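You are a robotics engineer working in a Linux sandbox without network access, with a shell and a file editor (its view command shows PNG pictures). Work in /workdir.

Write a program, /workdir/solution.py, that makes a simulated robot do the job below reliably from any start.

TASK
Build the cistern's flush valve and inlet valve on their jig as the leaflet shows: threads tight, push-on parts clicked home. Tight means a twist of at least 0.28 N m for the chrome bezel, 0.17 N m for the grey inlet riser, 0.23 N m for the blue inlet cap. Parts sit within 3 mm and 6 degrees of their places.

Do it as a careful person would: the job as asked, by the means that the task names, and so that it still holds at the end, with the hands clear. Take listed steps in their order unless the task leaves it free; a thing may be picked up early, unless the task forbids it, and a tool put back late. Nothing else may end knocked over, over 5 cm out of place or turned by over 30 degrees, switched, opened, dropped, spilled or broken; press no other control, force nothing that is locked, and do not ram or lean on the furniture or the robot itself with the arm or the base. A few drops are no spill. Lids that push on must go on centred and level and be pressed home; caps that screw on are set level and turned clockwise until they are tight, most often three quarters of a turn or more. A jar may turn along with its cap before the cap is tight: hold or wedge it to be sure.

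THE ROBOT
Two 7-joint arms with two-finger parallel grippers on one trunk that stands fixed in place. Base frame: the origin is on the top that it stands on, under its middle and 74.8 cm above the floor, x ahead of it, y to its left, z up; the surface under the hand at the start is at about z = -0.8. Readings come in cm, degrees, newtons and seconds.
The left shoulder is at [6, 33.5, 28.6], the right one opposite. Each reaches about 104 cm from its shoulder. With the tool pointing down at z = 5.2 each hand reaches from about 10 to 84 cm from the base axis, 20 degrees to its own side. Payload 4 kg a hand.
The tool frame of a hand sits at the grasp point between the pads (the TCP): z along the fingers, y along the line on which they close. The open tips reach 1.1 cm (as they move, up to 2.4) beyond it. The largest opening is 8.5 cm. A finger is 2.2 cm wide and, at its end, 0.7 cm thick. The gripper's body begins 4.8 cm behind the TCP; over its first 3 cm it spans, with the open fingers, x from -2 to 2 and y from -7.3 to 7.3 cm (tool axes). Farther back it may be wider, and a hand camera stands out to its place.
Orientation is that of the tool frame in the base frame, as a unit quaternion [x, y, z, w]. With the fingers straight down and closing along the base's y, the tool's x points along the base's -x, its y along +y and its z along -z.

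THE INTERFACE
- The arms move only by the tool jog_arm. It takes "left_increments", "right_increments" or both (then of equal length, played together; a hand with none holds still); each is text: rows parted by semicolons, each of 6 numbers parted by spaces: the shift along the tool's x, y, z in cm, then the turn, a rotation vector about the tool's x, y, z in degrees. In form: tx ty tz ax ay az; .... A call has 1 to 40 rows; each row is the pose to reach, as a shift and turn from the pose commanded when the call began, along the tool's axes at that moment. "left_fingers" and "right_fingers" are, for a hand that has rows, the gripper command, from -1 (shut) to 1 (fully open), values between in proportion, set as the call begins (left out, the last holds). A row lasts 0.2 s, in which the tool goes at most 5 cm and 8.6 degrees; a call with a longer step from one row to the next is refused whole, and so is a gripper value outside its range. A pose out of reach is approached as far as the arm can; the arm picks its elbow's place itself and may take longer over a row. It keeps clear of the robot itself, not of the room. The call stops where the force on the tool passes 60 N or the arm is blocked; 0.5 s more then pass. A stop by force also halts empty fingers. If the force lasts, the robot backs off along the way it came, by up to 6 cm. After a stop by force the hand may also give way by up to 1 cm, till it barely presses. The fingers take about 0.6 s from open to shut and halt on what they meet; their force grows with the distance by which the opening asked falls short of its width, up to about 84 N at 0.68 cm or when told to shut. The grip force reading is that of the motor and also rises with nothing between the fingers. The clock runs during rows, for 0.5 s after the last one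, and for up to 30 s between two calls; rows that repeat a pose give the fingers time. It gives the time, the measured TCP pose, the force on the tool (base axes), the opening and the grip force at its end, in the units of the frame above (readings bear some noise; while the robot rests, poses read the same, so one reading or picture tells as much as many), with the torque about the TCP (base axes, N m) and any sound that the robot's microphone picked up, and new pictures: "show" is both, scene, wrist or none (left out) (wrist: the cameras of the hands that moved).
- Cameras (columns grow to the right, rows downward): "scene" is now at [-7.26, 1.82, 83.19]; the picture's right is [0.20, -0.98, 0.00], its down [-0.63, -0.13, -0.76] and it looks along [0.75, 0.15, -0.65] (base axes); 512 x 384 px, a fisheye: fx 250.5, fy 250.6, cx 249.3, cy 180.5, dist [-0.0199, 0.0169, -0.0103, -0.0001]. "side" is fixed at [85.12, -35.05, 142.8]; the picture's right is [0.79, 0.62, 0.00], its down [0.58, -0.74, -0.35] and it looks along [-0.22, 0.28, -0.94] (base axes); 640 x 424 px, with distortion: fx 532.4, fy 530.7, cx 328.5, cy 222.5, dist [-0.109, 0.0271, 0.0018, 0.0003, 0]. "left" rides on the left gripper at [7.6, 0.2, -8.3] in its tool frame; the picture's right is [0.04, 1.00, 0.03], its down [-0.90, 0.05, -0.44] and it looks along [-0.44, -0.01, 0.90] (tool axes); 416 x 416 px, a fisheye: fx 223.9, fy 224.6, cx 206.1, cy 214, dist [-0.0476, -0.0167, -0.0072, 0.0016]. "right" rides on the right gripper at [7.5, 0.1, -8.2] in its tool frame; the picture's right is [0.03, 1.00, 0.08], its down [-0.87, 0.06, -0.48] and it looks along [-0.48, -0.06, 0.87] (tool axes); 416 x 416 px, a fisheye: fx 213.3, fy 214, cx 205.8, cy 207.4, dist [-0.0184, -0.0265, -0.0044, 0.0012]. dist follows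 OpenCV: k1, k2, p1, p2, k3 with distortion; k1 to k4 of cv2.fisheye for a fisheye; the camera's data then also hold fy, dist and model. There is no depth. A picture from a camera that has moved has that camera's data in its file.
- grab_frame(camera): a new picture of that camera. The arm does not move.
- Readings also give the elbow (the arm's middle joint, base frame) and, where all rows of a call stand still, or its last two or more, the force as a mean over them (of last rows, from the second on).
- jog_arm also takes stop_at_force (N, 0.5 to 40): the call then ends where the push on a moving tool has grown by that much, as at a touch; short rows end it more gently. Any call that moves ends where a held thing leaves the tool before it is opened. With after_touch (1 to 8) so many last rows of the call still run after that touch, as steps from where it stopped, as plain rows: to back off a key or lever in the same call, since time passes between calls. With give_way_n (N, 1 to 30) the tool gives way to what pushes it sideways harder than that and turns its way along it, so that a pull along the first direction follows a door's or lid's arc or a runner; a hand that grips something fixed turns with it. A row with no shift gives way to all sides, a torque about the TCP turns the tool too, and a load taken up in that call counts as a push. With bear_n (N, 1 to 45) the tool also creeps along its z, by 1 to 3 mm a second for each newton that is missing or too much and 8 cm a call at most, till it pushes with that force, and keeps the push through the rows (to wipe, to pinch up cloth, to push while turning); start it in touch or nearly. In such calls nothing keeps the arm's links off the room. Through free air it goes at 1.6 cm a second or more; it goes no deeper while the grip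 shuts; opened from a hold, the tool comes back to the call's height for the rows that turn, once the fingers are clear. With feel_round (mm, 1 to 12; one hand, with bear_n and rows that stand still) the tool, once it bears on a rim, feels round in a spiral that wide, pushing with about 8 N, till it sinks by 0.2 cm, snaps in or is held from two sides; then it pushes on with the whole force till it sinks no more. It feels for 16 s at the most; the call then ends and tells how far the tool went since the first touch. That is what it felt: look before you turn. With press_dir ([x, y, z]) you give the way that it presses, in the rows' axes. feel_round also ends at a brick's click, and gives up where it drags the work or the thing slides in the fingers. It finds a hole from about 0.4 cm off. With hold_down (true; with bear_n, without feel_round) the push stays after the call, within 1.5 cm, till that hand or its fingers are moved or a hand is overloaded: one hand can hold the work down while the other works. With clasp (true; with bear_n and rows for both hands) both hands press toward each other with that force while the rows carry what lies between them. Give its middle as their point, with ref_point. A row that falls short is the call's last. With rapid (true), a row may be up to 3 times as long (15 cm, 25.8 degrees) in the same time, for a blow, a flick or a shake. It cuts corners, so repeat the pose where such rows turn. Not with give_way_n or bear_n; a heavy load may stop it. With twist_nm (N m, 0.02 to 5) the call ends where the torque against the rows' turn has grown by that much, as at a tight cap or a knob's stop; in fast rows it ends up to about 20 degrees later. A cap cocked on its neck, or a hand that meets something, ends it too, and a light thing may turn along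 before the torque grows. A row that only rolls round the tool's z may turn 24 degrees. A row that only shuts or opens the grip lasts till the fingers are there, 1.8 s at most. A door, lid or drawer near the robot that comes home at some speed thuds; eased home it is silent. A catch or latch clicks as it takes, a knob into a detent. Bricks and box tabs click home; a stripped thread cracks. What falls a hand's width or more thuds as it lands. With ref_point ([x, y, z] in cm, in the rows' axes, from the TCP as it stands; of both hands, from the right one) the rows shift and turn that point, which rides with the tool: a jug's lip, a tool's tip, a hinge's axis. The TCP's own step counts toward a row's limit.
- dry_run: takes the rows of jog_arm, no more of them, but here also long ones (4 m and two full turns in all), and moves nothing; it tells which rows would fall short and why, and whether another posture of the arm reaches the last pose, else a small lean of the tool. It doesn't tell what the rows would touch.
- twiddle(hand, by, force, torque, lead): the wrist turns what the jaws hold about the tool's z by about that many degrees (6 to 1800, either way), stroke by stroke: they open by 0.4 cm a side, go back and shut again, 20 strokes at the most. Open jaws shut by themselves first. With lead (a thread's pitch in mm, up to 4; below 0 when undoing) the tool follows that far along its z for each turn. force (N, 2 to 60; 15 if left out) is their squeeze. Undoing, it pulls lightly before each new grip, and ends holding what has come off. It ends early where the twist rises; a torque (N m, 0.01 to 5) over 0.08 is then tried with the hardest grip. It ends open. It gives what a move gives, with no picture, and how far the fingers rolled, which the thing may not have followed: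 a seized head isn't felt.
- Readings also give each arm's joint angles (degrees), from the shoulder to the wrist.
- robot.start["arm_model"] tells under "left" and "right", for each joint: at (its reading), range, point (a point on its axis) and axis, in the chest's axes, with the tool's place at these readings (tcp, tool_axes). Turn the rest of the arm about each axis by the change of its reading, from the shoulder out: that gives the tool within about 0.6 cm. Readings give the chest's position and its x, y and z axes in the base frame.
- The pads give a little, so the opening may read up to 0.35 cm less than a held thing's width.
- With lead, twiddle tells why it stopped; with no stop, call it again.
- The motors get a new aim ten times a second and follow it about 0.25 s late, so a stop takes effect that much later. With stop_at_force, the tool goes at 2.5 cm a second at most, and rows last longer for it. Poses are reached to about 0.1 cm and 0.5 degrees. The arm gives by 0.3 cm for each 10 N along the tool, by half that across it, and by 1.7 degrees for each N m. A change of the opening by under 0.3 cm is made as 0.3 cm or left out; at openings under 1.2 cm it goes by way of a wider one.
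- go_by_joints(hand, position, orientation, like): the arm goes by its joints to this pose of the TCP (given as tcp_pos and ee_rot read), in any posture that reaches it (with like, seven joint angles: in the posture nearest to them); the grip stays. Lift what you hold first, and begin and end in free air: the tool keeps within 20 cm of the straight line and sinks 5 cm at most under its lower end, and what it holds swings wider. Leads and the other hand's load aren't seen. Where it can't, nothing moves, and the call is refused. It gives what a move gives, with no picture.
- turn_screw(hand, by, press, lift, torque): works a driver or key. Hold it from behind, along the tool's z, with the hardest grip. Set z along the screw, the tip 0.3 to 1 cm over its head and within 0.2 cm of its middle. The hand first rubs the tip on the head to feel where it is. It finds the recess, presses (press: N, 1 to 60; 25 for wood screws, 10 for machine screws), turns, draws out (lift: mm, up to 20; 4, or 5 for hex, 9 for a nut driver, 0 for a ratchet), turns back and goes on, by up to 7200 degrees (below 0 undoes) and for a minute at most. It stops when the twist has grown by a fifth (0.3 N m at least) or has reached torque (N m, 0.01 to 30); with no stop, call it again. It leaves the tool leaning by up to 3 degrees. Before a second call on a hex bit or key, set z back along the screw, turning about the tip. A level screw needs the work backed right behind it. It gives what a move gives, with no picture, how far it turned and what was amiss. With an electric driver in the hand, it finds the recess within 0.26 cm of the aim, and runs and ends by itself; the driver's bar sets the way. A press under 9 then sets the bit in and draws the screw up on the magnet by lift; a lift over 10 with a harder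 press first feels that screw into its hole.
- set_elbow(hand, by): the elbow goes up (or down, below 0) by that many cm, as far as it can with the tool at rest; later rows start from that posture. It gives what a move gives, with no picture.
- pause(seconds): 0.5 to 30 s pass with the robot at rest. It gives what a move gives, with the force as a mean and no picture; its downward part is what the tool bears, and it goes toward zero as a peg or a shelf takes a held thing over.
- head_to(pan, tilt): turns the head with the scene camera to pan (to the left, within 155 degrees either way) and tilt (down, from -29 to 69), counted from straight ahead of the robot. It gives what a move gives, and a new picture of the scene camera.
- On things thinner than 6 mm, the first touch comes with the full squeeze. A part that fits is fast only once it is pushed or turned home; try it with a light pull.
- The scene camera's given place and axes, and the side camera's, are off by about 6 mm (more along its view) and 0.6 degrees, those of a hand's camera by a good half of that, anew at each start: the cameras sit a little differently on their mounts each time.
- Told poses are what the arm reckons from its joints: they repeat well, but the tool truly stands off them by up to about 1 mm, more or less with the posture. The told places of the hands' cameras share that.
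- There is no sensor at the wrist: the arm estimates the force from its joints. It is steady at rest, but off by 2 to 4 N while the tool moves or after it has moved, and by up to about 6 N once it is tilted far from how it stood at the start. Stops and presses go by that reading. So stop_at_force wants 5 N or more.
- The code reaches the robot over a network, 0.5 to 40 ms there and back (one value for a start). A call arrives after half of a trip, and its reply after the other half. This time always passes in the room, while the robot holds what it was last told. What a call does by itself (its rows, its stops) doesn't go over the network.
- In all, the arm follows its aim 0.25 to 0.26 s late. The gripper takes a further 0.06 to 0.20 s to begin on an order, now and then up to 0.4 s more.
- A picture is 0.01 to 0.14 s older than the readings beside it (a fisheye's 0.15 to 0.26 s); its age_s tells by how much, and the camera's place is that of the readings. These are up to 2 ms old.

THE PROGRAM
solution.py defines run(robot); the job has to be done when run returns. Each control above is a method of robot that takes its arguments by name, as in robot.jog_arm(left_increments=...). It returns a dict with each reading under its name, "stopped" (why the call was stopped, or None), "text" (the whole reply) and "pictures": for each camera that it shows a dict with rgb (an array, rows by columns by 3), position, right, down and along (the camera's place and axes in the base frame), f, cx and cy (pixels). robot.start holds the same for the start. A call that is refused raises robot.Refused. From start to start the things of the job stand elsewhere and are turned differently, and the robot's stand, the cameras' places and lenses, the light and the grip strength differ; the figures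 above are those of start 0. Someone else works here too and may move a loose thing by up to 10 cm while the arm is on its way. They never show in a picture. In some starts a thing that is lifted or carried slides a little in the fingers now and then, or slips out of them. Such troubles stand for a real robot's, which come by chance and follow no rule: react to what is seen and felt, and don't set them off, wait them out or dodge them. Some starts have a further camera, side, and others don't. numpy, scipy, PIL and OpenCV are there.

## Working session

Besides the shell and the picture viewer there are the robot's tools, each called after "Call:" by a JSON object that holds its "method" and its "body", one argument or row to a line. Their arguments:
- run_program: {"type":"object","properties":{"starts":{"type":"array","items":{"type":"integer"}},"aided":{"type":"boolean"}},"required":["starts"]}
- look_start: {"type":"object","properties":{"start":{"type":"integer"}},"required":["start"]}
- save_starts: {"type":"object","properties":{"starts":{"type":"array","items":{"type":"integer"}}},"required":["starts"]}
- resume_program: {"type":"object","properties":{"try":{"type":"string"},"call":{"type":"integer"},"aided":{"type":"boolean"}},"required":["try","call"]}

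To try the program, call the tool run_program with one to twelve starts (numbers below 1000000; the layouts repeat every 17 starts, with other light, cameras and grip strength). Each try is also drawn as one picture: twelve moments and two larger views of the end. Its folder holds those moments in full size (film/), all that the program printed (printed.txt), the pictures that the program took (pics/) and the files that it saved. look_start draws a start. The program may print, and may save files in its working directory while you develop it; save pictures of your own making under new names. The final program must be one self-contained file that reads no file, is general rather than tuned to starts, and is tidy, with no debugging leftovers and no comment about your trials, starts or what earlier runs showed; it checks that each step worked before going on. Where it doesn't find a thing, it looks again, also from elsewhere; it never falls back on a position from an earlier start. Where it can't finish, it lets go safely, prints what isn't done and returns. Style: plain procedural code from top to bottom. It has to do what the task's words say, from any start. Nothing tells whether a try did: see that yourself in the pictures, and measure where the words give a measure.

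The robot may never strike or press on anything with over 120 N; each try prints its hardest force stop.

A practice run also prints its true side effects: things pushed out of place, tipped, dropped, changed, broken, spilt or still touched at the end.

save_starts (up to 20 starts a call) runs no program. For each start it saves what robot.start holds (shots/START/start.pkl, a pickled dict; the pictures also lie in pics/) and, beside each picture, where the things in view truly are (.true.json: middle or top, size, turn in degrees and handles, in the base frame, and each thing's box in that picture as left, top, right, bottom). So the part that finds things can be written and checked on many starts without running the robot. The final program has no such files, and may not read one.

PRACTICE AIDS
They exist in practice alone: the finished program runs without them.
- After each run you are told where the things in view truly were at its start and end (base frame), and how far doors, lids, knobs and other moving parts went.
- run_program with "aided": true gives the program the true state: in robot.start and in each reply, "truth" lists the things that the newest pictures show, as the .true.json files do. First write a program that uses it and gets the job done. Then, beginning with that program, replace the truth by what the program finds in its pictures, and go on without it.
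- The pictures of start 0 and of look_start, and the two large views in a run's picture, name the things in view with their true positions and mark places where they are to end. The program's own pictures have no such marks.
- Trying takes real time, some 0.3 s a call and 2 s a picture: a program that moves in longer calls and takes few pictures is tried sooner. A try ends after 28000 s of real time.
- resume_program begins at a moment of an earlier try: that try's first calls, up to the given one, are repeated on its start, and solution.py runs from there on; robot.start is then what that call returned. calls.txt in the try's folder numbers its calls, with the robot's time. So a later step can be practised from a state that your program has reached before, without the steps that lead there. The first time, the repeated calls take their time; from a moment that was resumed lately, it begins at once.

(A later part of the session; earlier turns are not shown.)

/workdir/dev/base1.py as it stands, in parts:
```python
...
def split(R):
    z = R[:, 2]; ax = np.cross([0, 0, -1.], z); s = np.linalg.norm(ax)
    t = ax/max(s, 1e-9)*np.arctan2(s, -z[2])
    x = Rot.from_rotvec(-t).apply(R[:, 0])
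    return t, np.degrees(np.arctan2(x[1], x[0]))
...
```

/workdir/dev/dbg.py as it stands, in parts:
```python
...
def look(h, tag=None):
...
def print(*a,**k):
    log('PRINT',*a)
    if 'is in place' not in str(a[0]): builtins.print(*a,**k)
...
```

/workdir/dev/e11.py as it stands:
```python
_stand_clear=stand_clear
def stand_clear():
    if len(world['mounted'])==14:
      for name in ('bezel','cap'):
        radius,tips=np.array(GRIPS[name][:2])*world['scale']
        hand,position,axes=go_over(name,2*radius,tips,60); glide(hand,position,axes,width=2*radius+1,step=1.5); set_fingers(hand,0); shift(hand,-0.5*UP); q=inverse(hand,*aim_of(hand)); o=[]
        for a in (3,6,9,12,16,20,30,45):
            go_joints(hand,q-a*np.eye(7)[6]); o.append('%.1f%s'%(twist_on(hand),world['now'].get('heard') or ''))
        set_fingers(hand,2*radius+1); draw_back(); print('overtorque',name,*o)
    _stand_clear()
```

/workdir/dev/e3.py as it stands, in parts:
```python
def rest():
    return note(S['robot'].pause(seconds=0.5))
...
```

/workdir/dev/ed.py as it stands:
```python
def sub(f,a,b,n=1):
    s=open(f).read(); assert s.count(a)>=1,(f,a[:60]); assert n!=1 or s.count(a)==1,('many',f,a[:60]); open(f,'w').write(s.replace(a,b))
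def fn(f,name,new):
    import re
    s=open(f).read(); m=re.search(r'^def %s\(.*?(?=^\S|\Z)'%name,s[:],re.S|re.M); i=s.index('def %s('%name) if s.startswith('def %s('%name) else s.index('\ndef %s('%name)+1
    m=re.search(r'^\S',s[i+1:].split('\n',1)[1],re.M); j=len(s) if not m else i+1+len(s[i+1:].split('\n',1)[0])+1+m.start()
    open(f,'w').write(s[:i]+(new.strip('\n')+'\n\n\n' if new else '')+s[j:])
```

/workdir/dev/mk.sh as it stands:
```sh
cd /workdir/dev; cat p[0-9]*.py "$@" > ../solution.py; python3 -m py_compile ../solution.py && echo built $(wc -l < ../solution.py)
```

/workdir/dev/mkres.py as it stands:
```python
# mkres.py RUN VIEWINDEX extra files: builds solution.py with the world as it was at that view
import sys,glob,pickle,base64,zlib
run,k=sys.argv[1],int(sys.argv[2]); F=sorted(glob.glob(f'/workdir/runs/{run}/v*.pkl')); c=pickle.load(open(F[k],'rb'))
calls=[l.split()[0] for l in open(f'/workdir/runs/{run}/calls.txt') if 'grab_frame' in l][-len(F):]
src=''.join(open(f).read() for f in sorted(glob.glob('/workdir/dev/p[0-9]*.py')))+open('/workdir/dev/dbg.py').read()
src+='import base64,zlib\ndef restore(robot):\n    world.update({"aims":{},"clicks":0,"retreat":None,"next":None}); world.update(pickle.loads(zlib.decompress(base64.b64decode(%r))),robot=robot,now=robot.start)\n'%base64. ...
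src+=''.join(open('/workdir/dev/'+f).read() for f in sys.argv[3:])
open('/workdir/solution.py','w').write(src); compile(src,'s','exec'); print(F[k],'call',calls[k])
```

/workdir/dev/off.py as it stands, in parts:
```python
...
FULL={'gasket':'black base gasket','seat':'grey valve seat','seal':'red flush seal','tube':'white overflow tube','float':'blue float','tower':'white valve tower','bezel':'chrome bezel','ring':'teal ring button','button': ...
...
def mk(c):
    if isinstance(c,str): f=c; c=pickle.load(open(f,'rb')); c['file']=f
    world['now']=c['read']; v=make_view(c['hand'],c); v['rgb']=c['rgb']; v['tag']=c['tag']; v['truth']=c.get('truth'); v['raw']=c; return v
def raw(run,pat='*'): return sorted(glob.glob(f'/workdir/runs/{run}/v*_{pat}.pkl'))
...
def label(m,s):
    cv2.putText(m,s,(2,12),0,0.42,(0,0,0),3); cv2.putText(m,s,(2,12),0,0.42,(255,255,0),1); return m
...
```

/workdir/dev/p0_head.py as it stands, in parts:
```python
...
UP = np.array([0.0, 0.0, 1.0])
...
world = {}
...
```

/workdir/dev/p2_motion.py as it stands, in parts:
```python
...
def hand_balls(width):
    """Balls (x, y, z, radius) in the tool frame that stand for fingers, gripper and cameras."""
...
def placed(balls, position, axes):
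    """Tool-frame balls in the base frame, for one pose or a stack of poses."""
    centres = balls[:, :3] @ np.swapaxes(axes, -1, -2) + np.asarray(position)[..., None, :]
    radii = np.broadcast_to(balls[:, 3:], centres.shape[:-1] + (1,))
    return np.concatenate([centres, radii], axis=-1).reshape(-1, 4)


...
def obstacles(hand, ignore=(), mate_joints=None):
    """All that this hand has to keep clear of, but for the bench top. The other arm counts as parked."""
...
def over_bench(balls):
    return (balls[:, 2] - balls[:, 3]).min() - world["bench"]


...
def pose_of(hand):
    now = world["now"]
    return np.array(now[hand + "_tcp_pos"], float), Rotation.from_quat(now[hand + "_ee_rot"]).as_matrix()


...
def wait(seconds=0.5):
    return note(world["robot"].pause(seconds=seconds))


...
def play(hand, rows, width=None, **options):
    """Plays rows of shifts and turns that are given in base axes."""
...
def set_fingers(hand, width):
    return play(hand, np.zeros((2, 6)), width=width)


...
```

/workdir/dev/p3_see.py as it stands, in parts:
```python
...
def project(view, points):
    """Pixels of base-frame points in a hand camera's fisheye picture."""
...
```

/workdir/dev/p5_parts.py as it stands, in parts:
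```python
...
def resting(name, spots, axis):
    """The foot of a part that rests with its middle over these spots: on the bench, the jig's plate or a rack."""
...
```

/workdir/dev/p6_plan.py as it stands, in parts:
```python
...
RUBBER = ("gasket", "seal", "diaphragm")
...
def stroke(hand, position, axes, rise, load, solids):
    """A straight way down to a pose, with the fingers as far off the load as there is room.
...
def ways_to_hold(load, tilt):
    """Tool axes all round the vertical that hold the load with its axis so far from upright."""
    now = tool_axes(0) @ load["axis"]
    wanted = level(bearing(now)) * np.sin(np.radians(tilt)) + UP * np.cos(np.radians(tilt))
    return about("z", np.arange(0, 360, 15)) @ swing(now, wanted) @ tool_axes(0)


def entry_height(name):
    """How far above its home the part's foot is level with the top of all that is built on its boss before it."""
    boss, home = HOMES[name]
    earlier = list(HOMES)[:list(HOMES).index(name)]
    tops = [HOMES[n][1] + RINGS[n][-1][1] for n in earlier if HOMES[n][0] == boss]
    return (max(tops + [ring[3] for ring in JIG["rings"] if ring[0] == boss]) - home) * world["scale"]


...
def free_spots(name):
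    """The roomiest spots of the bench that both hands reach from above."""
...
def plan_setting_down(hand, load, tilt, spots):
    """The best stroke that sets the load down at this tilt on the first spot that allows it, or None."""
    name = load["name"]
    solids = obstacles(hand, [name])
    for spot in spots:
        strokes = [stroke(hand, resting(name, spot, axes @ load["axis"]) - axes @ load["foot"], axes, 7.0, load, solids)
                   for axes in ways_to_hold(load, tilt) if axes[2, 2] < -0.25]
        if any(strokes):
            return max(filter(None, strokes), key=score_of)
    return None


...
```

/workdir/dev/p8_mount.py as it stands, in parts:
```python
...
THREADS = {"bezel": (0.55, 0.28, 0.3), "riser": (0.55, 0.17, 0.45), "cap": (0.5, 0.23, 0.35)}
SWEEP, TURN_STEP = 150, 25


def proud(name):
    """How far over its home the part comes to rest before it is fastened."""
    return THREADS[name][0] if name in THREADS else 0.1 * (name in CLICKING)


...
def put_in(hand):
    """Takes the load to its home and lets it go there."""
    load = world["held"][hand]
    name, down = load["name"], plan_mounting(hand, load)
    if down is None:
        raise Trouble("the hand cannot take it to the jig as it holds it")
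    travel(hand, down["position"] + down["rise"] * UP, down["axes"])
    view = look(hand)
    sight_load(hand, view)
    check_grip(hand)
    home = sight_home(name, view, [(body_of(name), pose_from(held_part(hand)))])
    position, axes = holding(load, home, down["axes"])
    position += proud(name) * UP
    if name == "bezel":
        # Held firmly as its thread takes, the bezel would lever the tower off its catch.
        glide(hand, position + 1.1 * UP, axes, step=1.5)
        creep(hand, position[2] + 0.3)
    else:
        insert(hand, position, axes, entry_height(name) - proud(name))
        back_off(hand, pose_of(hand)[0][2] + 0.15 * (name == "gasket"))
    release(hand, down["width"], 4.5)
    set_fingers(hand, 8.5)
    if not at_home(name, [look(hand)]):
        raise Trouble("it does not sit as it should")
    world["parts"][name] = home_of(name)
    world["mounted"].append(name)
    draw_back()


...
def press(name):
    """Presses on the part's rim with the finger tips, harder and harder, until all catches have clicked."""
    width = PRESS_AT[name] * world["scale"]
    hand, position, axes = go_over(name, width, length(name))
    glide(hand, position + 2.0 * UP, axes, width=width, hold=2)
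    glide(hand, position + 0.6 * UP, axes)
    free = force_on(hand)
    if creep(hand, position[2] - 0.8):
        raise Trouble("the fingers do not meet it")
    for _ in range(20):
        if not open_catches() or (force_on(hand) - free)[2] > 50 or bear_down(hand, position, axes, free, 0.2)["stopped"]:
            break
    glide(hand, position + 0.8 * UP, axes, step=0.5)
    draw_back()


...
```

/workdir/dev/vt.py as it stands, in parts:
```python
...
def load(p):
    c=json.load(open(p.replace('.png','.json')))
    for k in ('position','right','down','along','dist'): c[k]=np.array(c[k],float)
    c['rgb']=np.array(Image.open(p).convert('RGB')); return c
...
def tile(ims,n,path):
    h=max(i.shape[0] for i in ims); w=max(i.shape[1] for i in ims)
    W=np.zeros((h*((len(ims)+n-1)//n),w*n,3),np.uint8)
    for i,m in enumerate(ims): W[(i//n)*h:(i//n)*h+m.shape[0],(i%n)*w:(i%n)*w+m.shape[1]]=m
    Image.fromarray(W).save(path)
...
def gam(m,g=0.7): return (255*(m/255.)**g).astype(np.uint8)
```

```bash
cd /workdir/dev; export OMP_NUM_THREADS=1 OPENBLAS_NUM_THREADS=1; ls ../runs/027_start1/v0[2-5]*.pkl | xargs -n1 basename | tr '\n' ' ' | cut -c150-760; cat > hv.py <<'EOF'
# hv.py half ncols size run:idx ... crops round the finger tips
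exec(open('/workdir/dev/off.py').read())
half,nc,size=map(int,sys.argv[1:4]); ims=[]
for a in sys.argv[4:]:
    run,ks=a.split(':')
    for k in ks.split(','):
        f=raw(run)[int(k)]; c=pickle.load(open(f,'rb')); world.update(c['world']); v=mk(c)
        u=project(v,(v['tcp']+2.5*v['tool'][:,2])[None])[0]; s=size/2/half; M=np.array([[s,0,size/2-s*u[0]],[0,s,size/2-s*u[1]]])
        ims.append(label(gam(cv2.warpAffine(v['rgb'],M,(size,size),flags=cv2.INTER_CUBIC),.6).copy(),run[9:]+' '+os.path.basename(f)[1:-4]))
tile(ims,nc,'/tmp/t.png')
EOF
python3 hv.py 75 4 280 027_start1:30,31,32,33,38,39,40,41;  L=../runs/027_start1/log.txt; n=$(grep -n "sight seal" $L | head -1 | cut -d: -f1); sed -n "$((n+2)),$((n+22))p" $L | grep "^   " | cut -c1-120
```

```text
putin-seat.pkl v028_goover-seat.pkl v029_done-seat.pkl v030_pick-seal.pkl v031_pick-seal.pkl v032_setdown-seal.pkl v033_pick-seal.pkl v034_closeups-seal.pkl v035_closeups-seal.pkl v036_closeups-seal.pkl v037_pick-seal.pkl v038_pick-seal.pkl v039_putin-seal.pkl v040_setdown-seal.pkl v041_closeups-seal.pkl v042_closeups-seal.pkl v043_closeups-seal.pkl v044_overview-seal.pkl v045_overview-seal.pkl v046_overview-seal.pkl v047_overview-seal.pkl v048_overview-seal.pkl v049_overview-seal.pkl v050_overview-seal.pkl v051_overview-seal.pkl v052_closeups-seal.pkl v053_closeups-seal.pkl v054_closeups-seal.pkl v055_p
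   glide<pick<transfer t344 r [16.27 26.58  3.35]  F [-1.  -1.2 -1.9] Tz0.04 w 5.51 0.0 e[-6  3  2]  
   glide<lower<pick t345 r [16.31 26.53  1.65]  F [-0.8 -0.5 -0.6] Tz0.21 w 5.51 0.1 e[-2 -2 -2]  
   set_fingers<pick<transfer< t346 r [16.34 26.54  1.73]  F [-1.5 -0.6  1.4] Tz0.05 w 3.43 0.6 e[ 1 -1  6]  
   wait<look<pick<transfer<pu t347 r [16.34 26.54  1.73]  F [-1.5 -0.5  1.4] Tz0.05 w 3.43 0.7 e[ 1 -1  6]  
   pick<transfer<put_aside t349 r [16.34 26.55  5.3 ]  F [-2.2 -1.4 -1.3] Tz-0.10 w 3.43 0.0 e[ 1  0 -3]  
   go_joints<route<travel<set t350 r [16.34 26.48 12.04]  F [-1.5 -1.4 -1.7] Tz-0.07 w 3.43 0.0 e[-3 -1  4]  
   go_joints<route<travel<set t354 r [14.08  4.16 11.99]  F [-1.1 -1.  -0.9] Tz-0.02 w 3.43 0.0 e[ 0  0 -1]  
   go_joints<route<travel<set t355 r [14.08  4.15  8.7 ]  F [-0.9 -1.8 -1.4] Tz0.08 w 3.43 0.1 e[ 0 -1 -2]  
   glide<set_down<transfer t356 r [14.06  4.11  3.65]  F [-1.2 -0.6 -1.4] Tz0.06 w 3.43 0.1 e[-2 -5 -7]  
   wait<look<set_down<transfe t357 r [14.06  4.15  3.7 ]  F [-1.2 -0.6 -1.3] Tz0.06 w 3.43 0.1 e[-2 -1 -2]  
   glide<set_down<transfer t358 r [14.09  4.31  2.43]  F [ 0.  -1.7 -0.7] Tz0.02 w 3.43 0.0 e[-2  4  5]  
   glide<lower<set_down t359 r [14.19  4.31  1.8 ]  F [-0.5 -2.5  4. ] Tz0.08 w 3.43 1.3 e[ 8  4 22]  
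   set_fingers<release<set_do t361 r [14.19  4.3   1.89]  F [-0.5 -2.3 -2.2] Tz0.04 w 5.51 0.0 e[ 8  3 31]  
   release<set_down<transfer t362 r [14.1   4.23  8.66]  F [-0.2 -1.4 -1.4] Tz-0.01 w 5.51 0.0 e[-1 -4  8]  
   set_fingers<pick<build_in< t364 r [14.1   4.22  8.58]  F [-0.1 -1.4 -1.4] Tz0.00 w 5.51 0.1 e[-1 -5  0]  
   go_joints<route<travel<pic t366 r [14.01  3.95  5.11]  F [-0.8 -0.2 -1.3] Tz0.00 w 5.51 0.0 e[ 1 -5  0]  
   wait<look<pick<build_in<pe t367 r [14.    3.95  5.1 ]  F [-0.8 -0.2 -1.3] Tz0.00 w 5.51 0.1 e[ 0 -5 -1]  
```

View /tmp/t.png

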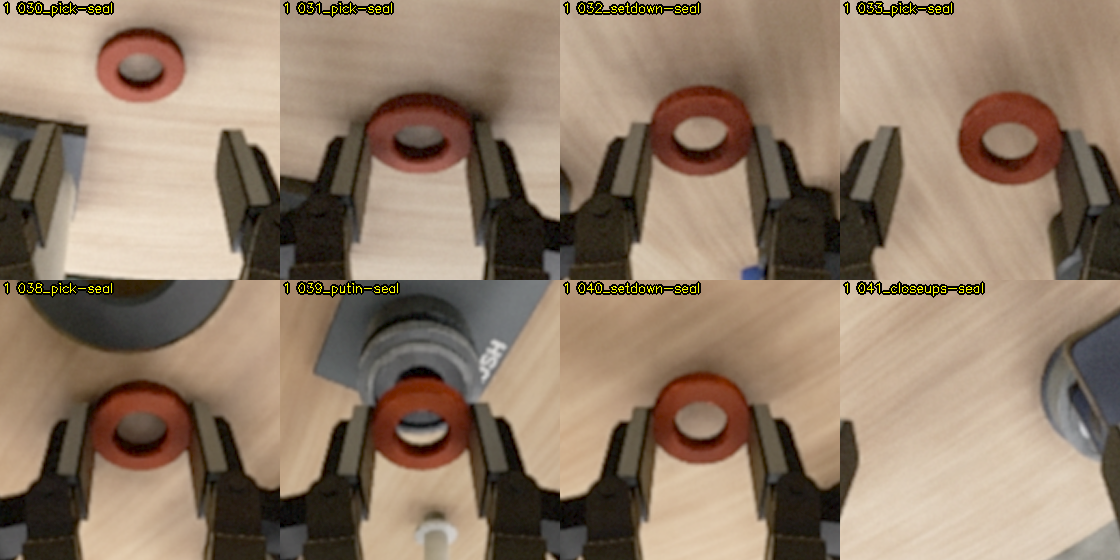

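```bash
cd /workdir/dev; export OMP_NUM_THREADS=1 OPENBLAS_NUM_THREADS=1; cat > /tmp/t5.py <<'EOF'
exec(open('/workdir/dev/off.py').read())
f=raw('027_start4')[-1]; c=pickle.load(open(f,'rb')); world.update(c['world']); v=mk(c); h=c['hand']; L=world['held'][h]; print(f,h,L,free_spots('gasket'))
for sp in free_spots('gasket'):
    A=ways_to_hold(L,0)[0]; p=resting('gasket',sp,A@L['axis'])-A@L['foot']; print(p,over_bench(placed(hand_balls(1.4),p,A)))
EOF
python3 /tmp/t5.py; cat > e12.py <<'EOF'
def T(h,n):
    v=look(h); t=v['truth'][FULL[n]]; return np.array(t['centre'])
def run(robot):
    restore(robot); h='right'; print(T(h,'seal'))
    def w(): set_fingers(h,8.5); set_fingers(h,4.5); set_fingers(h,8.5)
    for n,a in (('open',w),('slow',lambda:play(h,[[0,0,d,0,0,0] for d in (3,3,0,0)*3])),('side',lambda:play(h,[np.r_[d*pose_of(h)[1][:,1],0,0,0] for d in (2,2,-2,-2,2,2,-2,-2,0,0)])),('roll',lambda:play(h,[[0,0,0,0,0,d] for d in (12,12,-12,-12,12,12,-12,-12,0,0)],rapid=True)),('fast',lambda:play(h,[[0,0,d,0,0,0] for d in (8,8,0,0)*3],rapid=True)),('wait',lambda:wait(20))):
        a(); c=T(h,'seal'); print(n,c,world['now']['clock'])
        if c[2]<0: break
EOF
python3 mkres.py 027_start1 33 e12.py
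```

```text
/workdir/runs/027_start4/v034_putin-gasket.pkl right {'foot': array([0.  , 0.  , 2.35]), 'axis': array([-0., -0., -1.]), 'name': 'gasket', 'width': np.float64(3.1770691501203805)} [array([15. ,  8. ,  0.6]), array([24. , 14. ,  0.6]), array([53. , 13. ,  0.6]), array([49. , 14. ,  0.6]), array([ 31. , -22. ,   0.6])]
[15.    8.    1.94] -0.10370128014339847
[24.   14.    1.94] -0.10370128014339847
[53.   13.    1.94] -0.10370128014339847
[49.   14.    1.94] -0.10370128014339847
[ 31.   -22.     1.94] -0.10370128014339847
/workdir/runs/027_start1/v033_pick-seal.pkl call 217
```

Call:
{"method": "resume_program", "body": {
  "try": "027_start1",
  "call": 217,
  "aided": true
}}

```text
start 1: the program ran to its end; ended at 389 s after 19 calls; force stops 0; side effects: none; picture: runs/028_start1/film.png
truly, at the start (base frame, cm): black base gasket middle [38.3, -13.7, -0.4]; red flush seal middle [16.2, 26.5, -0.4]; white overflow tube middle [21.9, 10.9, 4.1], turned -35.0 degrees; blue float middle [30.4, 25.8, 0.9], turned -93.0 degrees; green centre button middle [43.8, 1.0, 1.5], turned 151.0 degrees; black float cup middle [17.2, -6.6, 1.1], turned 90.0 degrees; yellow inlet filter middle [26.2, -32.0, 0.7], turned 76.0 degrees; orange diaphragm middle [25.0, -20.6, -0.4], turned 47.0 degrees; grey valve seat middle [45.3, 28.1, 1.3], turned -49.0 degrees; white valve tower middle [28.5, 41.2, 1.9], turned -47.0 degrees; chrome bezel middle [45.4, 39.2, 0.2], turned 86.0 degrees; teal ring button middle [32.1, -22.1, -0.1], turned 90.0 degrees; grey inlet riser middle [42.4, -27.4, 7.2], turned -86.0 degrees; blue inlet cap middle [13.8, -18.6, 0.7], turned 144.0 degrees; leaflet middle [60.0, -12.4, 12.9], turned -90.0 degrees
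truly, at the end (base frame, cm): black base gasket middle [30.3, -1.5, 2.7]; red flush seal middle [16.7, 3.4, -0.4]; white overflow tube middle [21.9, 10.9, 4.1], turned -35.0 degrees; blue float middle [30.4, 25.8, 0.9], turned -93.0 degrees; green centre button middle [43.8, 1.0, 1.5], turned 151.0 degrees; black float cup middle [17.2, -6.6, 1.1], turned 90.0 degrees; yellow inlet filter middle [26.2, -32.0, 0.7], turned 76.0 degrees; orange diaphragm middle [25.0, -20.6, -0.4], turned 47.0 degrees; grey valve seat middle [30.3, -1.7, 2.5], turned -155.0 degrees; white valve tower middle [28.5, 41.2, 1.9], turned -47.0 degrees; chrome bezel middle [45.4, 39.2, 0.2], turned 86.0 degrees; teal ring button middle [32.1, -22.1, -0.1], turned 90.0 degrees; grey inlet riser middle [42.4, -27.4, 7.2], turned -86.0 degrees; blue inlet cap middle [13.8, -18.6, 0.7], turned 144.0 degrees
[15.1  3.8  2.9]
open [16.5  3.3  3.8] 372.9
slow [16.5  3.3  3.8] 376.8
side [16.4  3.3  3.7] 380.4
roll [16.5  3.3  3.7] 384.2
fast [16.7  3.4 -0.4] 388.5
```

```bash
cd /workdir/dev; cat > /tmp/edit3.py <<'EOF'
exec(open('/workdir/dev/ed.py').read())
sub('p8_mount.py','''def proud(name):''','''# With these parts the finger tips land on a rim so far over the home, and the part drops the rest.
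TIPS_LAND = {"gasket": 0.35, "seal": 0.6}


def proud(name):'''.replace('# With','# With'))
sub('p8_mount.py','''TURN_STEP = 150, 25


# With''','''TURN_STEP = 150, 25

# With''')
sub('p8_mount.py','''    position += proud(name) * UP
''','''    above = proud(name) + TIPS_LAND.get(name, 0.0)
    position += above * UP
''')
sub('p8_mount.py','entry_height(name) - proud(name))','entry_height(name) - above)')
sub('p6_plan.py','''    solids = obstacles(hand, [name])
    for spot in spots:
        strokes = [stroke(hand, resting(name, spot, axes @ load["axis"]) - axes @ load["foot"], axes, 7.0, load, solids)
                   for axes in ways_to_hold(load, tilt) if axes[2, 2] < -0.25]''','''    solids = obstacles(hand, [name])
    # Rubber that is pressed on the bench clings to the pads, so it is let go just above.
    above = 0.55 * UP * (name in RUBBER)
    for spot in spots:
        strokes = [stroke(hand, resting(name, spot, axes @ load["axis"]) + above - axes @ load["foot"], axes, 7.0,
                          load, solids) for axes in ways_to_hold(load, tilt) if axes[2, 2] < -0.25]''')
sub('p8_mount.py','for _ in range(20):\n        if not open','for _ in range(26):\n        if not open')
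EOF
python3 /tmp/edit3.py; sh mk.sh dbg.py e11.py
```

```text
built 1975
```

Call:
{"method": "run_program", "body": {
  "starts": [1,4,5,14],
  "aided": true
}}

```text
start 1: the program ran to its end; ended at 1118 s after 543 calls; force stops 0; side effects: cw seal was dropped, not set down; picture: runs/029_start1/film.png
truly, at the start (base frame, cm): black base gasket middle [38.3, -13.7, -0.4]; red flush seal middle [16.2, 26.5, -0.4]; white overflow tube middle [21.9, 10.9, 4.1], turned -35.0 degrees; blue float middle [30.4, 25.8, 0.9], turned -93.0 degrees; green centre button middle [43.8, 1.0, 1.5], turned 151.0 degrees; black float cup middle [17.2, -6.6, 1.1], turned 90.0 degrees; yellow inlet filter middle [26.2, -32.0, 0.7], turned 76.0 degrees; orange diaphragm middle [25.0, -20.6, -0.4], turned 47.0 degrees; grey valve seat middle [45.3, 28.1, 1.3], turned -49.0 degrees; white valve tower middle [28.5, 41.2, 1.9], turned -47.0 degrees; chrome bezel middle [45.4, 39.2, 0.2], turned 86.0 degrees; teal ring button middle [32.1, -22.1, -0.1], turned 90.0 degrees; grey inlet riser middle [42.4, -27.4, 7.2], turned -86.0 degrees; blue inlet cap middle [13.8, -18.6, 0.7], turned 144.0 degrees; leaflet middle [60.0, -12.4, 12.9], turned -90.0 degrees
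truly, at the end (base frame, cm): black base gasket middle [30.3, -1.6, 2.7]; red flush seal middle [19.8, 2.8, 0.9]; white overflow tube middle [21.9, 10.9, 4.1], turned -35.0 degrees; blue float middle [30.4, 25.8, 0.9], turned -93.0 degrees; green centre button middle [43.8, 1.0, 1.5], turned 151.0 degrees; black float cup middle [17.2, -6.6, 1.1], turned 90.0 degrees; yellow inlet filter middle [26.2, -32.0, 0.7], turned 76.0 degrees; orange diaphragm middle [25.0, -20.6, -0.4], turned 47.0 degrees; grey valve seat middle [30.3, -1.7, 2.5], turned -106.0 degrees; white valve tower middle [28.5, 41.2, 1.9], turned -47.0 degrees; chrome bezel middle [45.4, 39.2, 0.2], turned 86.0 degrees; teal ring button middle [32.1, -22.1, -0.1], turned 90.0 degrees; grey inlet riser middle [42.4, -27.4, 7.2], turned -86.0 degrees; blue inlet cap middle [13.8, -18.6, 0.7], turned 144.0 degrees
At the seal: the seal is not where it was.
At the seal: the seal is not to be seen.
At the seal: the seal is not to be seen.
At the seal: the seal is not to be seen.
At the seal: the seal is not to be seen.
At the seal: the seal is not to be seen.
At the seal: the seal is not to be seen.
At the seal: the seal is not to be seen.
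Stopped: no way was found to deal with the seal. Not done: seal, tube, float, tower, bezel, ring, button, riser, cup, filter, diaphragm, cap.

start 4: the program ran to its end; ended at 1045 s after 842 calls; force stops 0; side effects: none; picture: runs/029_start4/film.png
truly, at the start (base frame, cm): black base gasket middle [41.1, -25.6, 0.1]; red flush seal middle [55.8, -18.9, 0.1]; white overflow tube middle [47.7, -24.5, 4.8], turned 7.0 degrees; blue float middle [66.6, 3.0, 1.5], turned -180.0 degrees; green centre button middle [58.4, -8.3, 2.2], turned -15.0 degrees; black float cup middle [23.8, -1.4, 1.7], turned -108.0 degrees; yellow inlet filter middle [30.4, -7.2, 1.3], turned -89.0 degrees; orange diaphragm middle [20.0, -28.6, 0.1], turned 151.0 degrees; grey valve seat middle [69.1, -11.4, 1.9], turned 135.0 degrees; white valve tower middle [48.0, -1.0, 2.6], turned 73.0 degrees; chrome bezel middle [88.3, -21.1, 0.8], turned 37.0 degrees; teal ring button middle [33.8, 3.2, 0.4], turned -177.0 degrees; grey inlet riser middle [19.0, -16.7, 8.2], turned 167.0 degrees; blue inlet cap middle [16.1, -5.4, 1.3], turned 72.0 degrees; leaflet middle [45.0, -41.4, 12.6], turned 168.0 degrees
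truly, at the end (base frame, cm): black base gasket middle [47.1, -12.3, 3.5]; red flush seal middle [47.3, -12.3, 5.2]; white overflow tube middle [47.2, -12.2, 9.1], turned 24.0 degrees; blue float middle [47.1, -12.2, 7.7], turned 177.0 degrees; green centre button middle [58.4, -8.3, 2.2], turned -15.0 degrees; black float cup middle [23.8, -1.4, 1.7], turned -108.0 degrees; yellow inlet filter middle [30.4, -7.2, 1.3], turned -89.0 degrees; orange diaphragm middle [20.0, -28.6, 0.1], turned 151.0 degrees; grey valve seat middle [47.2, -12.3, 3.2], turned -170.0 degrees; white valve tower middle [47.2, -12.3, 10.7], turned 135.0 degrees; chrome bezel middle [47.2, -12.3, 16.3], turned 19.0 degrees; teal ring button middle [33.8, 3.2, 0.4], turned -177.0 degrees; grey inlet riser middle [19.0, -16.7, 8.2], turned 167.0 degrees; blue inlet cap middle [16.1, -5.4, 1.3], turned 72.0 degrees
At the bezel: it is not tight yet.
At the bezel: it is not tight yet.
At the bezel: it is not tight yet.
At the bezel: it is not tight yet.
At the bezel: it is not tight yet.
At the bezel: it is not tight yet.
At the bezel: it is not tight yet.
At the bezel: it is not tight yet.
Stopped: no way was found to deal with the bezel. Not done: bezel, ring, button, riser, cup, filter, diaphragm, cap.

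start 5: the program ran to its end; ended at 3949 s after 2385 calls; force stops 0; side effects: none; picture: runs/029_start5/film.png
truly, at the start (base frame, cm): black base gasket middle [66.5, 0.8, -0.1]; red flush seal middle [54.0, -24.7, -0.1]; white overflow tube middle [71.5, -18.0, 4.6], turned -35.0 degrees; blue float middle [84.0, -4.0, 1.2], turned -142.0 degrees; green centre button middle [34.0, -19.8, 1.9], turned 64.0 degrees; black float cup middle [18.6, -0.6, 1.4], turned 173.0 degrees; yellow inlet filter middle [19.9, 5.4, 1.1], turned 122.0 degrees; orange diaphragm middle [4.5, -9.6, -0.1], turned 178.0 degrees; grey valve seat middle [81.6, -14.5, 1.6], turned -111.0 degrees; white valve tower middle [55.2, 4.7, 2.3], turned 108.0 degrees; chrome bezel middle [62.0, -16.5, 0.6], turned -64.0 degrees; teal ring button middle [44.6, 2.2, 0.2], turned 173.0 degrees; grey inlet riser middle [21.5, -19.1, 7.9], turned 169.0 degrees; blue inlet cap middle [34.2, -0.6, 1.1], turned 37.0 degrees; leaflet middle [43.1, -39.7, 13.8], turned 174.0 degrees
truly, at the end (base frame, cm): black base gasket middle [49.4, -13.7, 3.2]; red flush seal middle [49.5, -13.6, 4.9]; white overflow tube middle [49.4, -13.7, 8.8], turned -6.0 degrees; blue float middle [49.4, -13.7, 7.4], turned -60.0 degrees; green centre button middle [49.4, -13.8, 16.2], turned 44.0 degrees; black float cup middle [18.6, -0.6, 1.4], turned 173.0 degrees; yellow inlet filter middle [19.9, 5.4, 1.1], turned 122.0 degrees; orange diaphragm middle [4.5, -9.6, -0.1], turned 178.0 degrees; grey valve seat middle [49.4, -13.7, 2.9], turned 19.0 degrees; white valve tower middle [49.4, -13.8, 10.2], turned 150.0 degrees; chrome bezel middle [49.4, -13.8, 15.7], turned 160.0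 degrees; teal ring button middle [49.4, -13.8, 17.0], turned 147.0 degrees; grey inlet riser middle [40.3, -12.0, 8.5], turned 166.0 degrees; blue inlet cap middle [34.2, -0.6, 1.1], turned 37.0 degrees
At the riser: it is not tight yet.
At the riser: it is not tight yet.
At the riser: it is not tight yet.
At the riser: it is not tight yet.
At the riser: it is not tight yet.
At the riser: it is not tight yet.
At the riser: it is not tight yet.
At the riser: it is not tight yet.
Stopped: no way was found to deal with the riser. Not done: riser, cup, filter, diaphragm, cap.

start 14: the program ran to its end; ended at 1044 s after 737 calls; force stops 0; side effects: none; picture: runs/029_start14/film.png
truly, at the start (base frame, cm): black base gasket middle [34.3, -23.6, -0.4]; red flush seal middle [43.2, 2.9, -0.4]; white overflow tube middle [18.8, -6.7, 4.4], turned 127.0 degrees; blue float middle [10.4, -4.7, 1.0], turned 142.0 degrees; green centre button middle [37.3, -0.9, 1.7], turned -136.0 degrees; black float cup middle [45.6, -16.8, 1.2], turned -84.0 degrees; yellow inlet filter middle [55.0, -26.8, 0.9], turned -84.0 degrees; orange diaphragm middle [53.1, -19.3, -0.3], turned 73.0 degrees; grey valve seat middle [38.9, -15.1, 1.4], turned 115.0 degrees; white valve tower middle [19.5, 19.3, 2.1], turned -179.0 degrees; chrome bezel middle [17.9, 0.5, 0.3], turned -16.0 degrees; teal ring button middle [60.2, -15.9, 0.0], turned -101.0 degrees; grey inlet riser middle [72.4, -4.0, 7.7], turned -14.0 degrees; blue inlet cap middle [67.8, -17.0, 0.9], turned -9.0 degrees; leaflet middle [62.6, 17.8, 11.6], turned -18.0 degrees
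truly, at the end (base frame, cm): black base gasket middle [44.1, -7.5, 3.0]; red flush seal middle [44.2, -7.6, 4.7]; white overflow tube middle [44.2, -7.6, 8.6], turned 158.0 degrees; blue float middle [44.3, -7.6, 7.2], turned 132.0 degrees; green centre button middle [28.5, 4.1, 0.2], turned -51.0 degrees; black float cup middle [45.6, -16.8, 1.2], turned -84.0 degrees; yellow inlet filter middle [55.0, -26.8, 0.9], turned -84.0 degrees; orange diaphragm middle [53.1, -19.3, -0.3], turned 73.0 degrees; grey valve seat middle [44.2, -7.6, 2.7], turned 69.0 degrees; white valve tower middle [44.2, -7.5, 10.0], turned -146.0 degrees; chrome bezel middle [44.2, -7.5, 15.6], turned -147.0 degrees; teal ring button middle [44.2, -7.5, 16.8], turned -31.0 degrees; grey inlet riser middle [72.4, -4.0, 7.7], turned -14.0 degrees; blue inlet cap middle [67.8, -17.0, 0.9], turned -9.0 degrees
At the button: the button slipped out of the fingers.
At the button: the button slipped out of the fingers.
At the button: there is no clear way for the left arm.
At the button: there is no clear way for the left arm.
At the button: there is no clear way for the left arm.
At the button: there is no clear way for the left arm.
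At the button: there is no clear way for the left arm.
At the button: there is no clear way for the left arm.
Stopped: no way was found to deal with the button. Not done: button, riser, cup, filter, diaphragm, cap.
```

```bash
cd /workdir/dev; wc -l p*.py; cat p0_head.py p0b_shapes.py p1_arm.py
```

```text
   81 p0_head.py
   46 p0b_shapes.py
   65 p1_arm.py
  273 p2_motion.py
  243 p3_see.py
  236 p4_room.py
  236 p5_parts.py
  224 p6_plan.py
  174 p7_handle.py
  193 p8_mount.py
  136 p9_run.py
 1907 total
"""Builds the cistern's flush valve and inlet valve on their jig.

Lengths are in cm, angles in degrees, forces in N, all in the robot's base frame.
"""
import itertools

import cv2
import numpy as np
from scipy import ndimage
from scipy.spatial.transform import Rotation

HANDS = ("left", "right")
UP = np.array([0.0, 0.0, 1.0])

# What the program knows at the moment: robot, last readings, cameras, bench, jig, parts.
world = {}


class Trouble(Exception):
    """A step did not work."""


# ---------------------------------------------------------------- geometry

def unit(v):
    return v / (np.linalg.norm(v, axis=-1, keepdims=True) + 1e-12)


def wrap(angle):
    return (angle + 180.0) % 360.0 - 180.0


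def about(axis, angle):
    """Rotation matrix, or a stack of them, about the axis 'x', 'y' or 'z'."""
    vector = np.eye(3)["xyz".index(axis)]
    return Rotation.from_rotvec(np.multiply.outer(angle, vector), degrees=True).as_matrix()


def turned(vector):
    return Rotation.from_rotvec(vector, degrees=True).as_matrix()


def turn_of(matrix):
    return Rotation.from_matrix(matrix).as_rotvec(degrees=True)


def angle_between(a, b):
    return np.degrees(np.arctan2(np.linalg.norm(np.cross(a, b)), np.dot(a, b)))


def swing(a, b):
    """The smallest rotation that takes direction a to direction b."""
    pivot = np.cross(a, b)
    if np.linalg.norm(pivot) < 1e-9:
        pivot = np.cross(a, [0.6, 0.8, 0.0])
    return turned(unit(pivot) * angle_between(a, b))


def bearing(v):
    return np.degrees(np.arctan2(v[1], v[0]))


def level(angle):
    """The level direction with this bearing."""
    return np.array([np.cos(np.radians(angle)), np.sin(np.radians(angle)), 0.0])


def tool_axes(heading, lean=0.0):
    """Fingers down, the camera's side toward heading; a lean tips the fingers toward it."""
    return about("z", heading) @ np.diag([1.0, -1.0, -1.0]) @ about("y", lean)


def tip_reach(width):
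    """How far the finger tips reach beyond the TCP at this opening."""
    return 2.45 - 5.715 * (1.0 - np.sqrt(1.0 - ((width / 2 - 0.55) / 5.715) ** 2))


def other(hand):
    return "left" if hand == "right" else "right"


# ---------------------------------------------------------------- the things' shapes

# Each part as a stack of rings from its foot up: (low, high, inner radius, outer radius).
# All things share one size factor, which is measured on the jig.
RINGS = {
    "gasket": [(0, 0.7, 2.2, 2.87)],
    "seat": [(0, 3.0, 1.0, 1.75), (3.0, 3.8, 1.0, 2.9), (3.8, 4.4, 2.08, 2.4)],
    "seal": [(0, 0.7, 1.05, 1.97)],
    "tube": [(0, 1.6, 0.65, 0.95), (1.6, 1.9, 0.65, 1.7), (1.9, 10.4, 0.65, 0.95)],
    "float": [(0, 3.6, 1.1, 2.1)],
    "tower": [(0, 10.0, 2.5, 2.9), (10.0, 10.6, 1.05, 2.9), (10.6, 11.6, 1.05, 1.8)],
    "bezel": [(0, 1.0, 1.85, 2.33), (1.0, 1.3, 0.42, 2.33), (1.3, 1.6, 0.42, 2.7), (1.6, 2.2, 2.38, 2.7)],
    "ring": [(0, 1.5, 1.07, 2.25)],
    "button": [(0, 2.5, 0, 0.32), (2.5, 4.8, 0, 1.0), (4.8, 5.0, 0, 0.82)],
    "riser": [(0, 1.2, 0.7, 1.0), (1.2, 2.2, 0.7, 1.55), (2.2, 5.7, 0.7, 1.0), (5.7, 6.35, 0.7, 1.55),
              (6.35, 13.2, 0.7, 1.0)],
    "cup": [(0, 4.0, 1.2, 2.6)],
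    "filter": [(0, 1.8, 0, 0.62), (1.8, 2.7, 0, 1.0), (2.7, 3.3, 0, 0.26)],
    "diaphragm": [(0, 0.8, 0.33, 0.95)],
    "cap": [(0, 2.8, 1.1, 1.7), (2.8, 3.1, 0, 1.7), (3.1, 3.3, 0, 1.56)],
}

# The jig in its own frame: x from the flush boss to the inlet boss, y toward the leaflet.
# Rings are (x, y, low, high, inner, outer), boxes (x, y, low, high, half length, half width).
FLUSH_X, INLET_X = -4.5, 5.0
JIG = {"rings": [(FLUSH_X, 0, 0.8, 3.33, 1.85, 2.98), (FLUSH_X, 0, 3.33, 3.77, 1.85, 2.07),
                 (INLET_X, 0, 0.8, 3.33, 1.13, 1.87)],
       "boxes": [(0, 0, 0, 0.8, 9.0, 4.9)]}
RACK = {"rings": [], "boxes": [(0, 0, 0, 3.25, 6.35, 2.3), (0, 0, 0, 0.2, 8.7, 1.1)]}
SHEET = {"rings": [], "boxes": [(0, 15.2, -0.3, 0, 21.0, 15.2)]}
# The fully open fingers' pads as the camera sees them, along the tool's y, z and x.
PADS = {"rings": [], "boxes": [(side * 4.64, -0.87, -1.1, 1.07, 0.29, 1.71) for side in (-1, 1)]}


def shape(name):
    return np.array(RINGS[name], float) * world["scale"]


def length(name):
    return shape(name)[-1, 1]


def body_of(name):
    return {"rings": [(0, 0) + ring for ring in RINGS[name]], "boxes": []}


# ---------------------------------------------------------------- the arms' kinematics

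def measure_arm(hand):
    """Link lengths, side offsets and joint senses, from the arm model turned back to zero."""
    start = world["robot"].start
    model = start["arm_model"][hand]
    turn, shift, points, axes = np.eye(3), np.array(start["chest position"], float), [], []
    for at, point, axis in zip(model["at"], np.array(model["point"]), np.array(model["axis"])):
        points.append(turn @ point + shift)
        axes.append(turn @ axis)
        turn = turn @ turned(-at * unit(axis))
        shift = points[-1] - turn @ point
    tcp = turn @ model["tcp"] + shift
    return {"shoulder": np.array([points[0][0], points[0][1], points[1][2]]),
            "upper": np.array([0.0, points[2][1] - points[0][1], points[3][2] - points[1][2]]),
            "fore": np.array([0.0, points[4][1] - points[2][1], points[5][2] - points[3][2]]),
            "hand": tcp[2] - points[5][2],
            "sense": np.sign(np.sum(axes, axis=1)),
            "tool": np.round(turn @ np.array(model["tool_axes"]).T),
            "range": np.array(model["range"])}


def forward(hand, joints):
    """Elbow, wrist, TCP and tool axes for rows of joint angles."""
    arm = world["arms"][hand]
    q = (np.atleast_2d(joints) * arm["sense"]).T
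    turn = about("z", q[0]) @ about("y", q[1])
    elbow = arm["shoulder"] + turn @ arm["upper"]
    turn = turn @ about("z", q[2]) @ about("y", q[3])
    wrist = elbow + turn @ arm["fore"]
    turn = turn @ about("z", q[4]) @ about("y", q[5]) @ about("z", q[6]) @ arm["tool"]
    return elbow, wrist, wrist + arm["hand"] * turn[:, :, 2], turn


def inverse(hand, position, axes, swivel=0.0):
    """Joint angles with the elbow up that give this pose with room to move, or None."""
    arm = world["arms"][hand]
    upper, fore = arm["upper"], arm["fore"]
    d = position - arm["hand"] * axes[:, 2] - arm["shoulder"]
    a = 2 * upper[2] * fore[2]
    b = 2 * upper[1] * fore[2] * np.sin(np.radians(swivel))
    c = d @ d - upper @ upper - fore @ fore - 2 * upper[1] * fore[1] * np.cos(np.radians(swivel))
    if abs(c) >= np.hypot(a, b):
        return None
    bend = np.degrees(np.arctan2(b, a) + np.arccos(c / np.hypot(a, b)))
    elbow = about("z", swivel) @ about("y", bend)
    v = upper + elbow @ fore
    out = np.hypot(d[0], d[1])
    if out < abs(v[1]) + 6.0:
        return None
    pan = bearing(d) - np.degrees(np.arcsin(v[1] / out))
    lift = np.degrees(np.arctan2(np.sqrt(out ** 2 - v[1] ** 2), d[2]) - np.arctan2(v[0], v[2]))
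    m = (about("z", pan) @ about("y", lift) @ elbow).T @ axes @ arm["tool"].T
    roll = bearing(m[:, 2])
    pitch = np.degrees(np.arccos(np.clip(m[2, 2], -1, 1)))
    spin = bearing([-m[2, 0], m[2, 1]])
    if abs(roll) > 110:
        roll, pitch, spin = wrap(roll + 180), -pitch, wrap(spin + 180)
    q = np.array([wrap(pan), lift, swivel, bend, roll, pitch, spin]) * arm["sense"]
    spare = np.array([[50, 50], [10, 10], [10, 10], [16, 4], [10, 10], [6, 6], [12, 12]])
    if np.any(q < arm["range"][:, 0] + spare[:, 0]) or np.any(q > arm["range"][:, 1] - spare[:, 1]):
        return None
    return q
```

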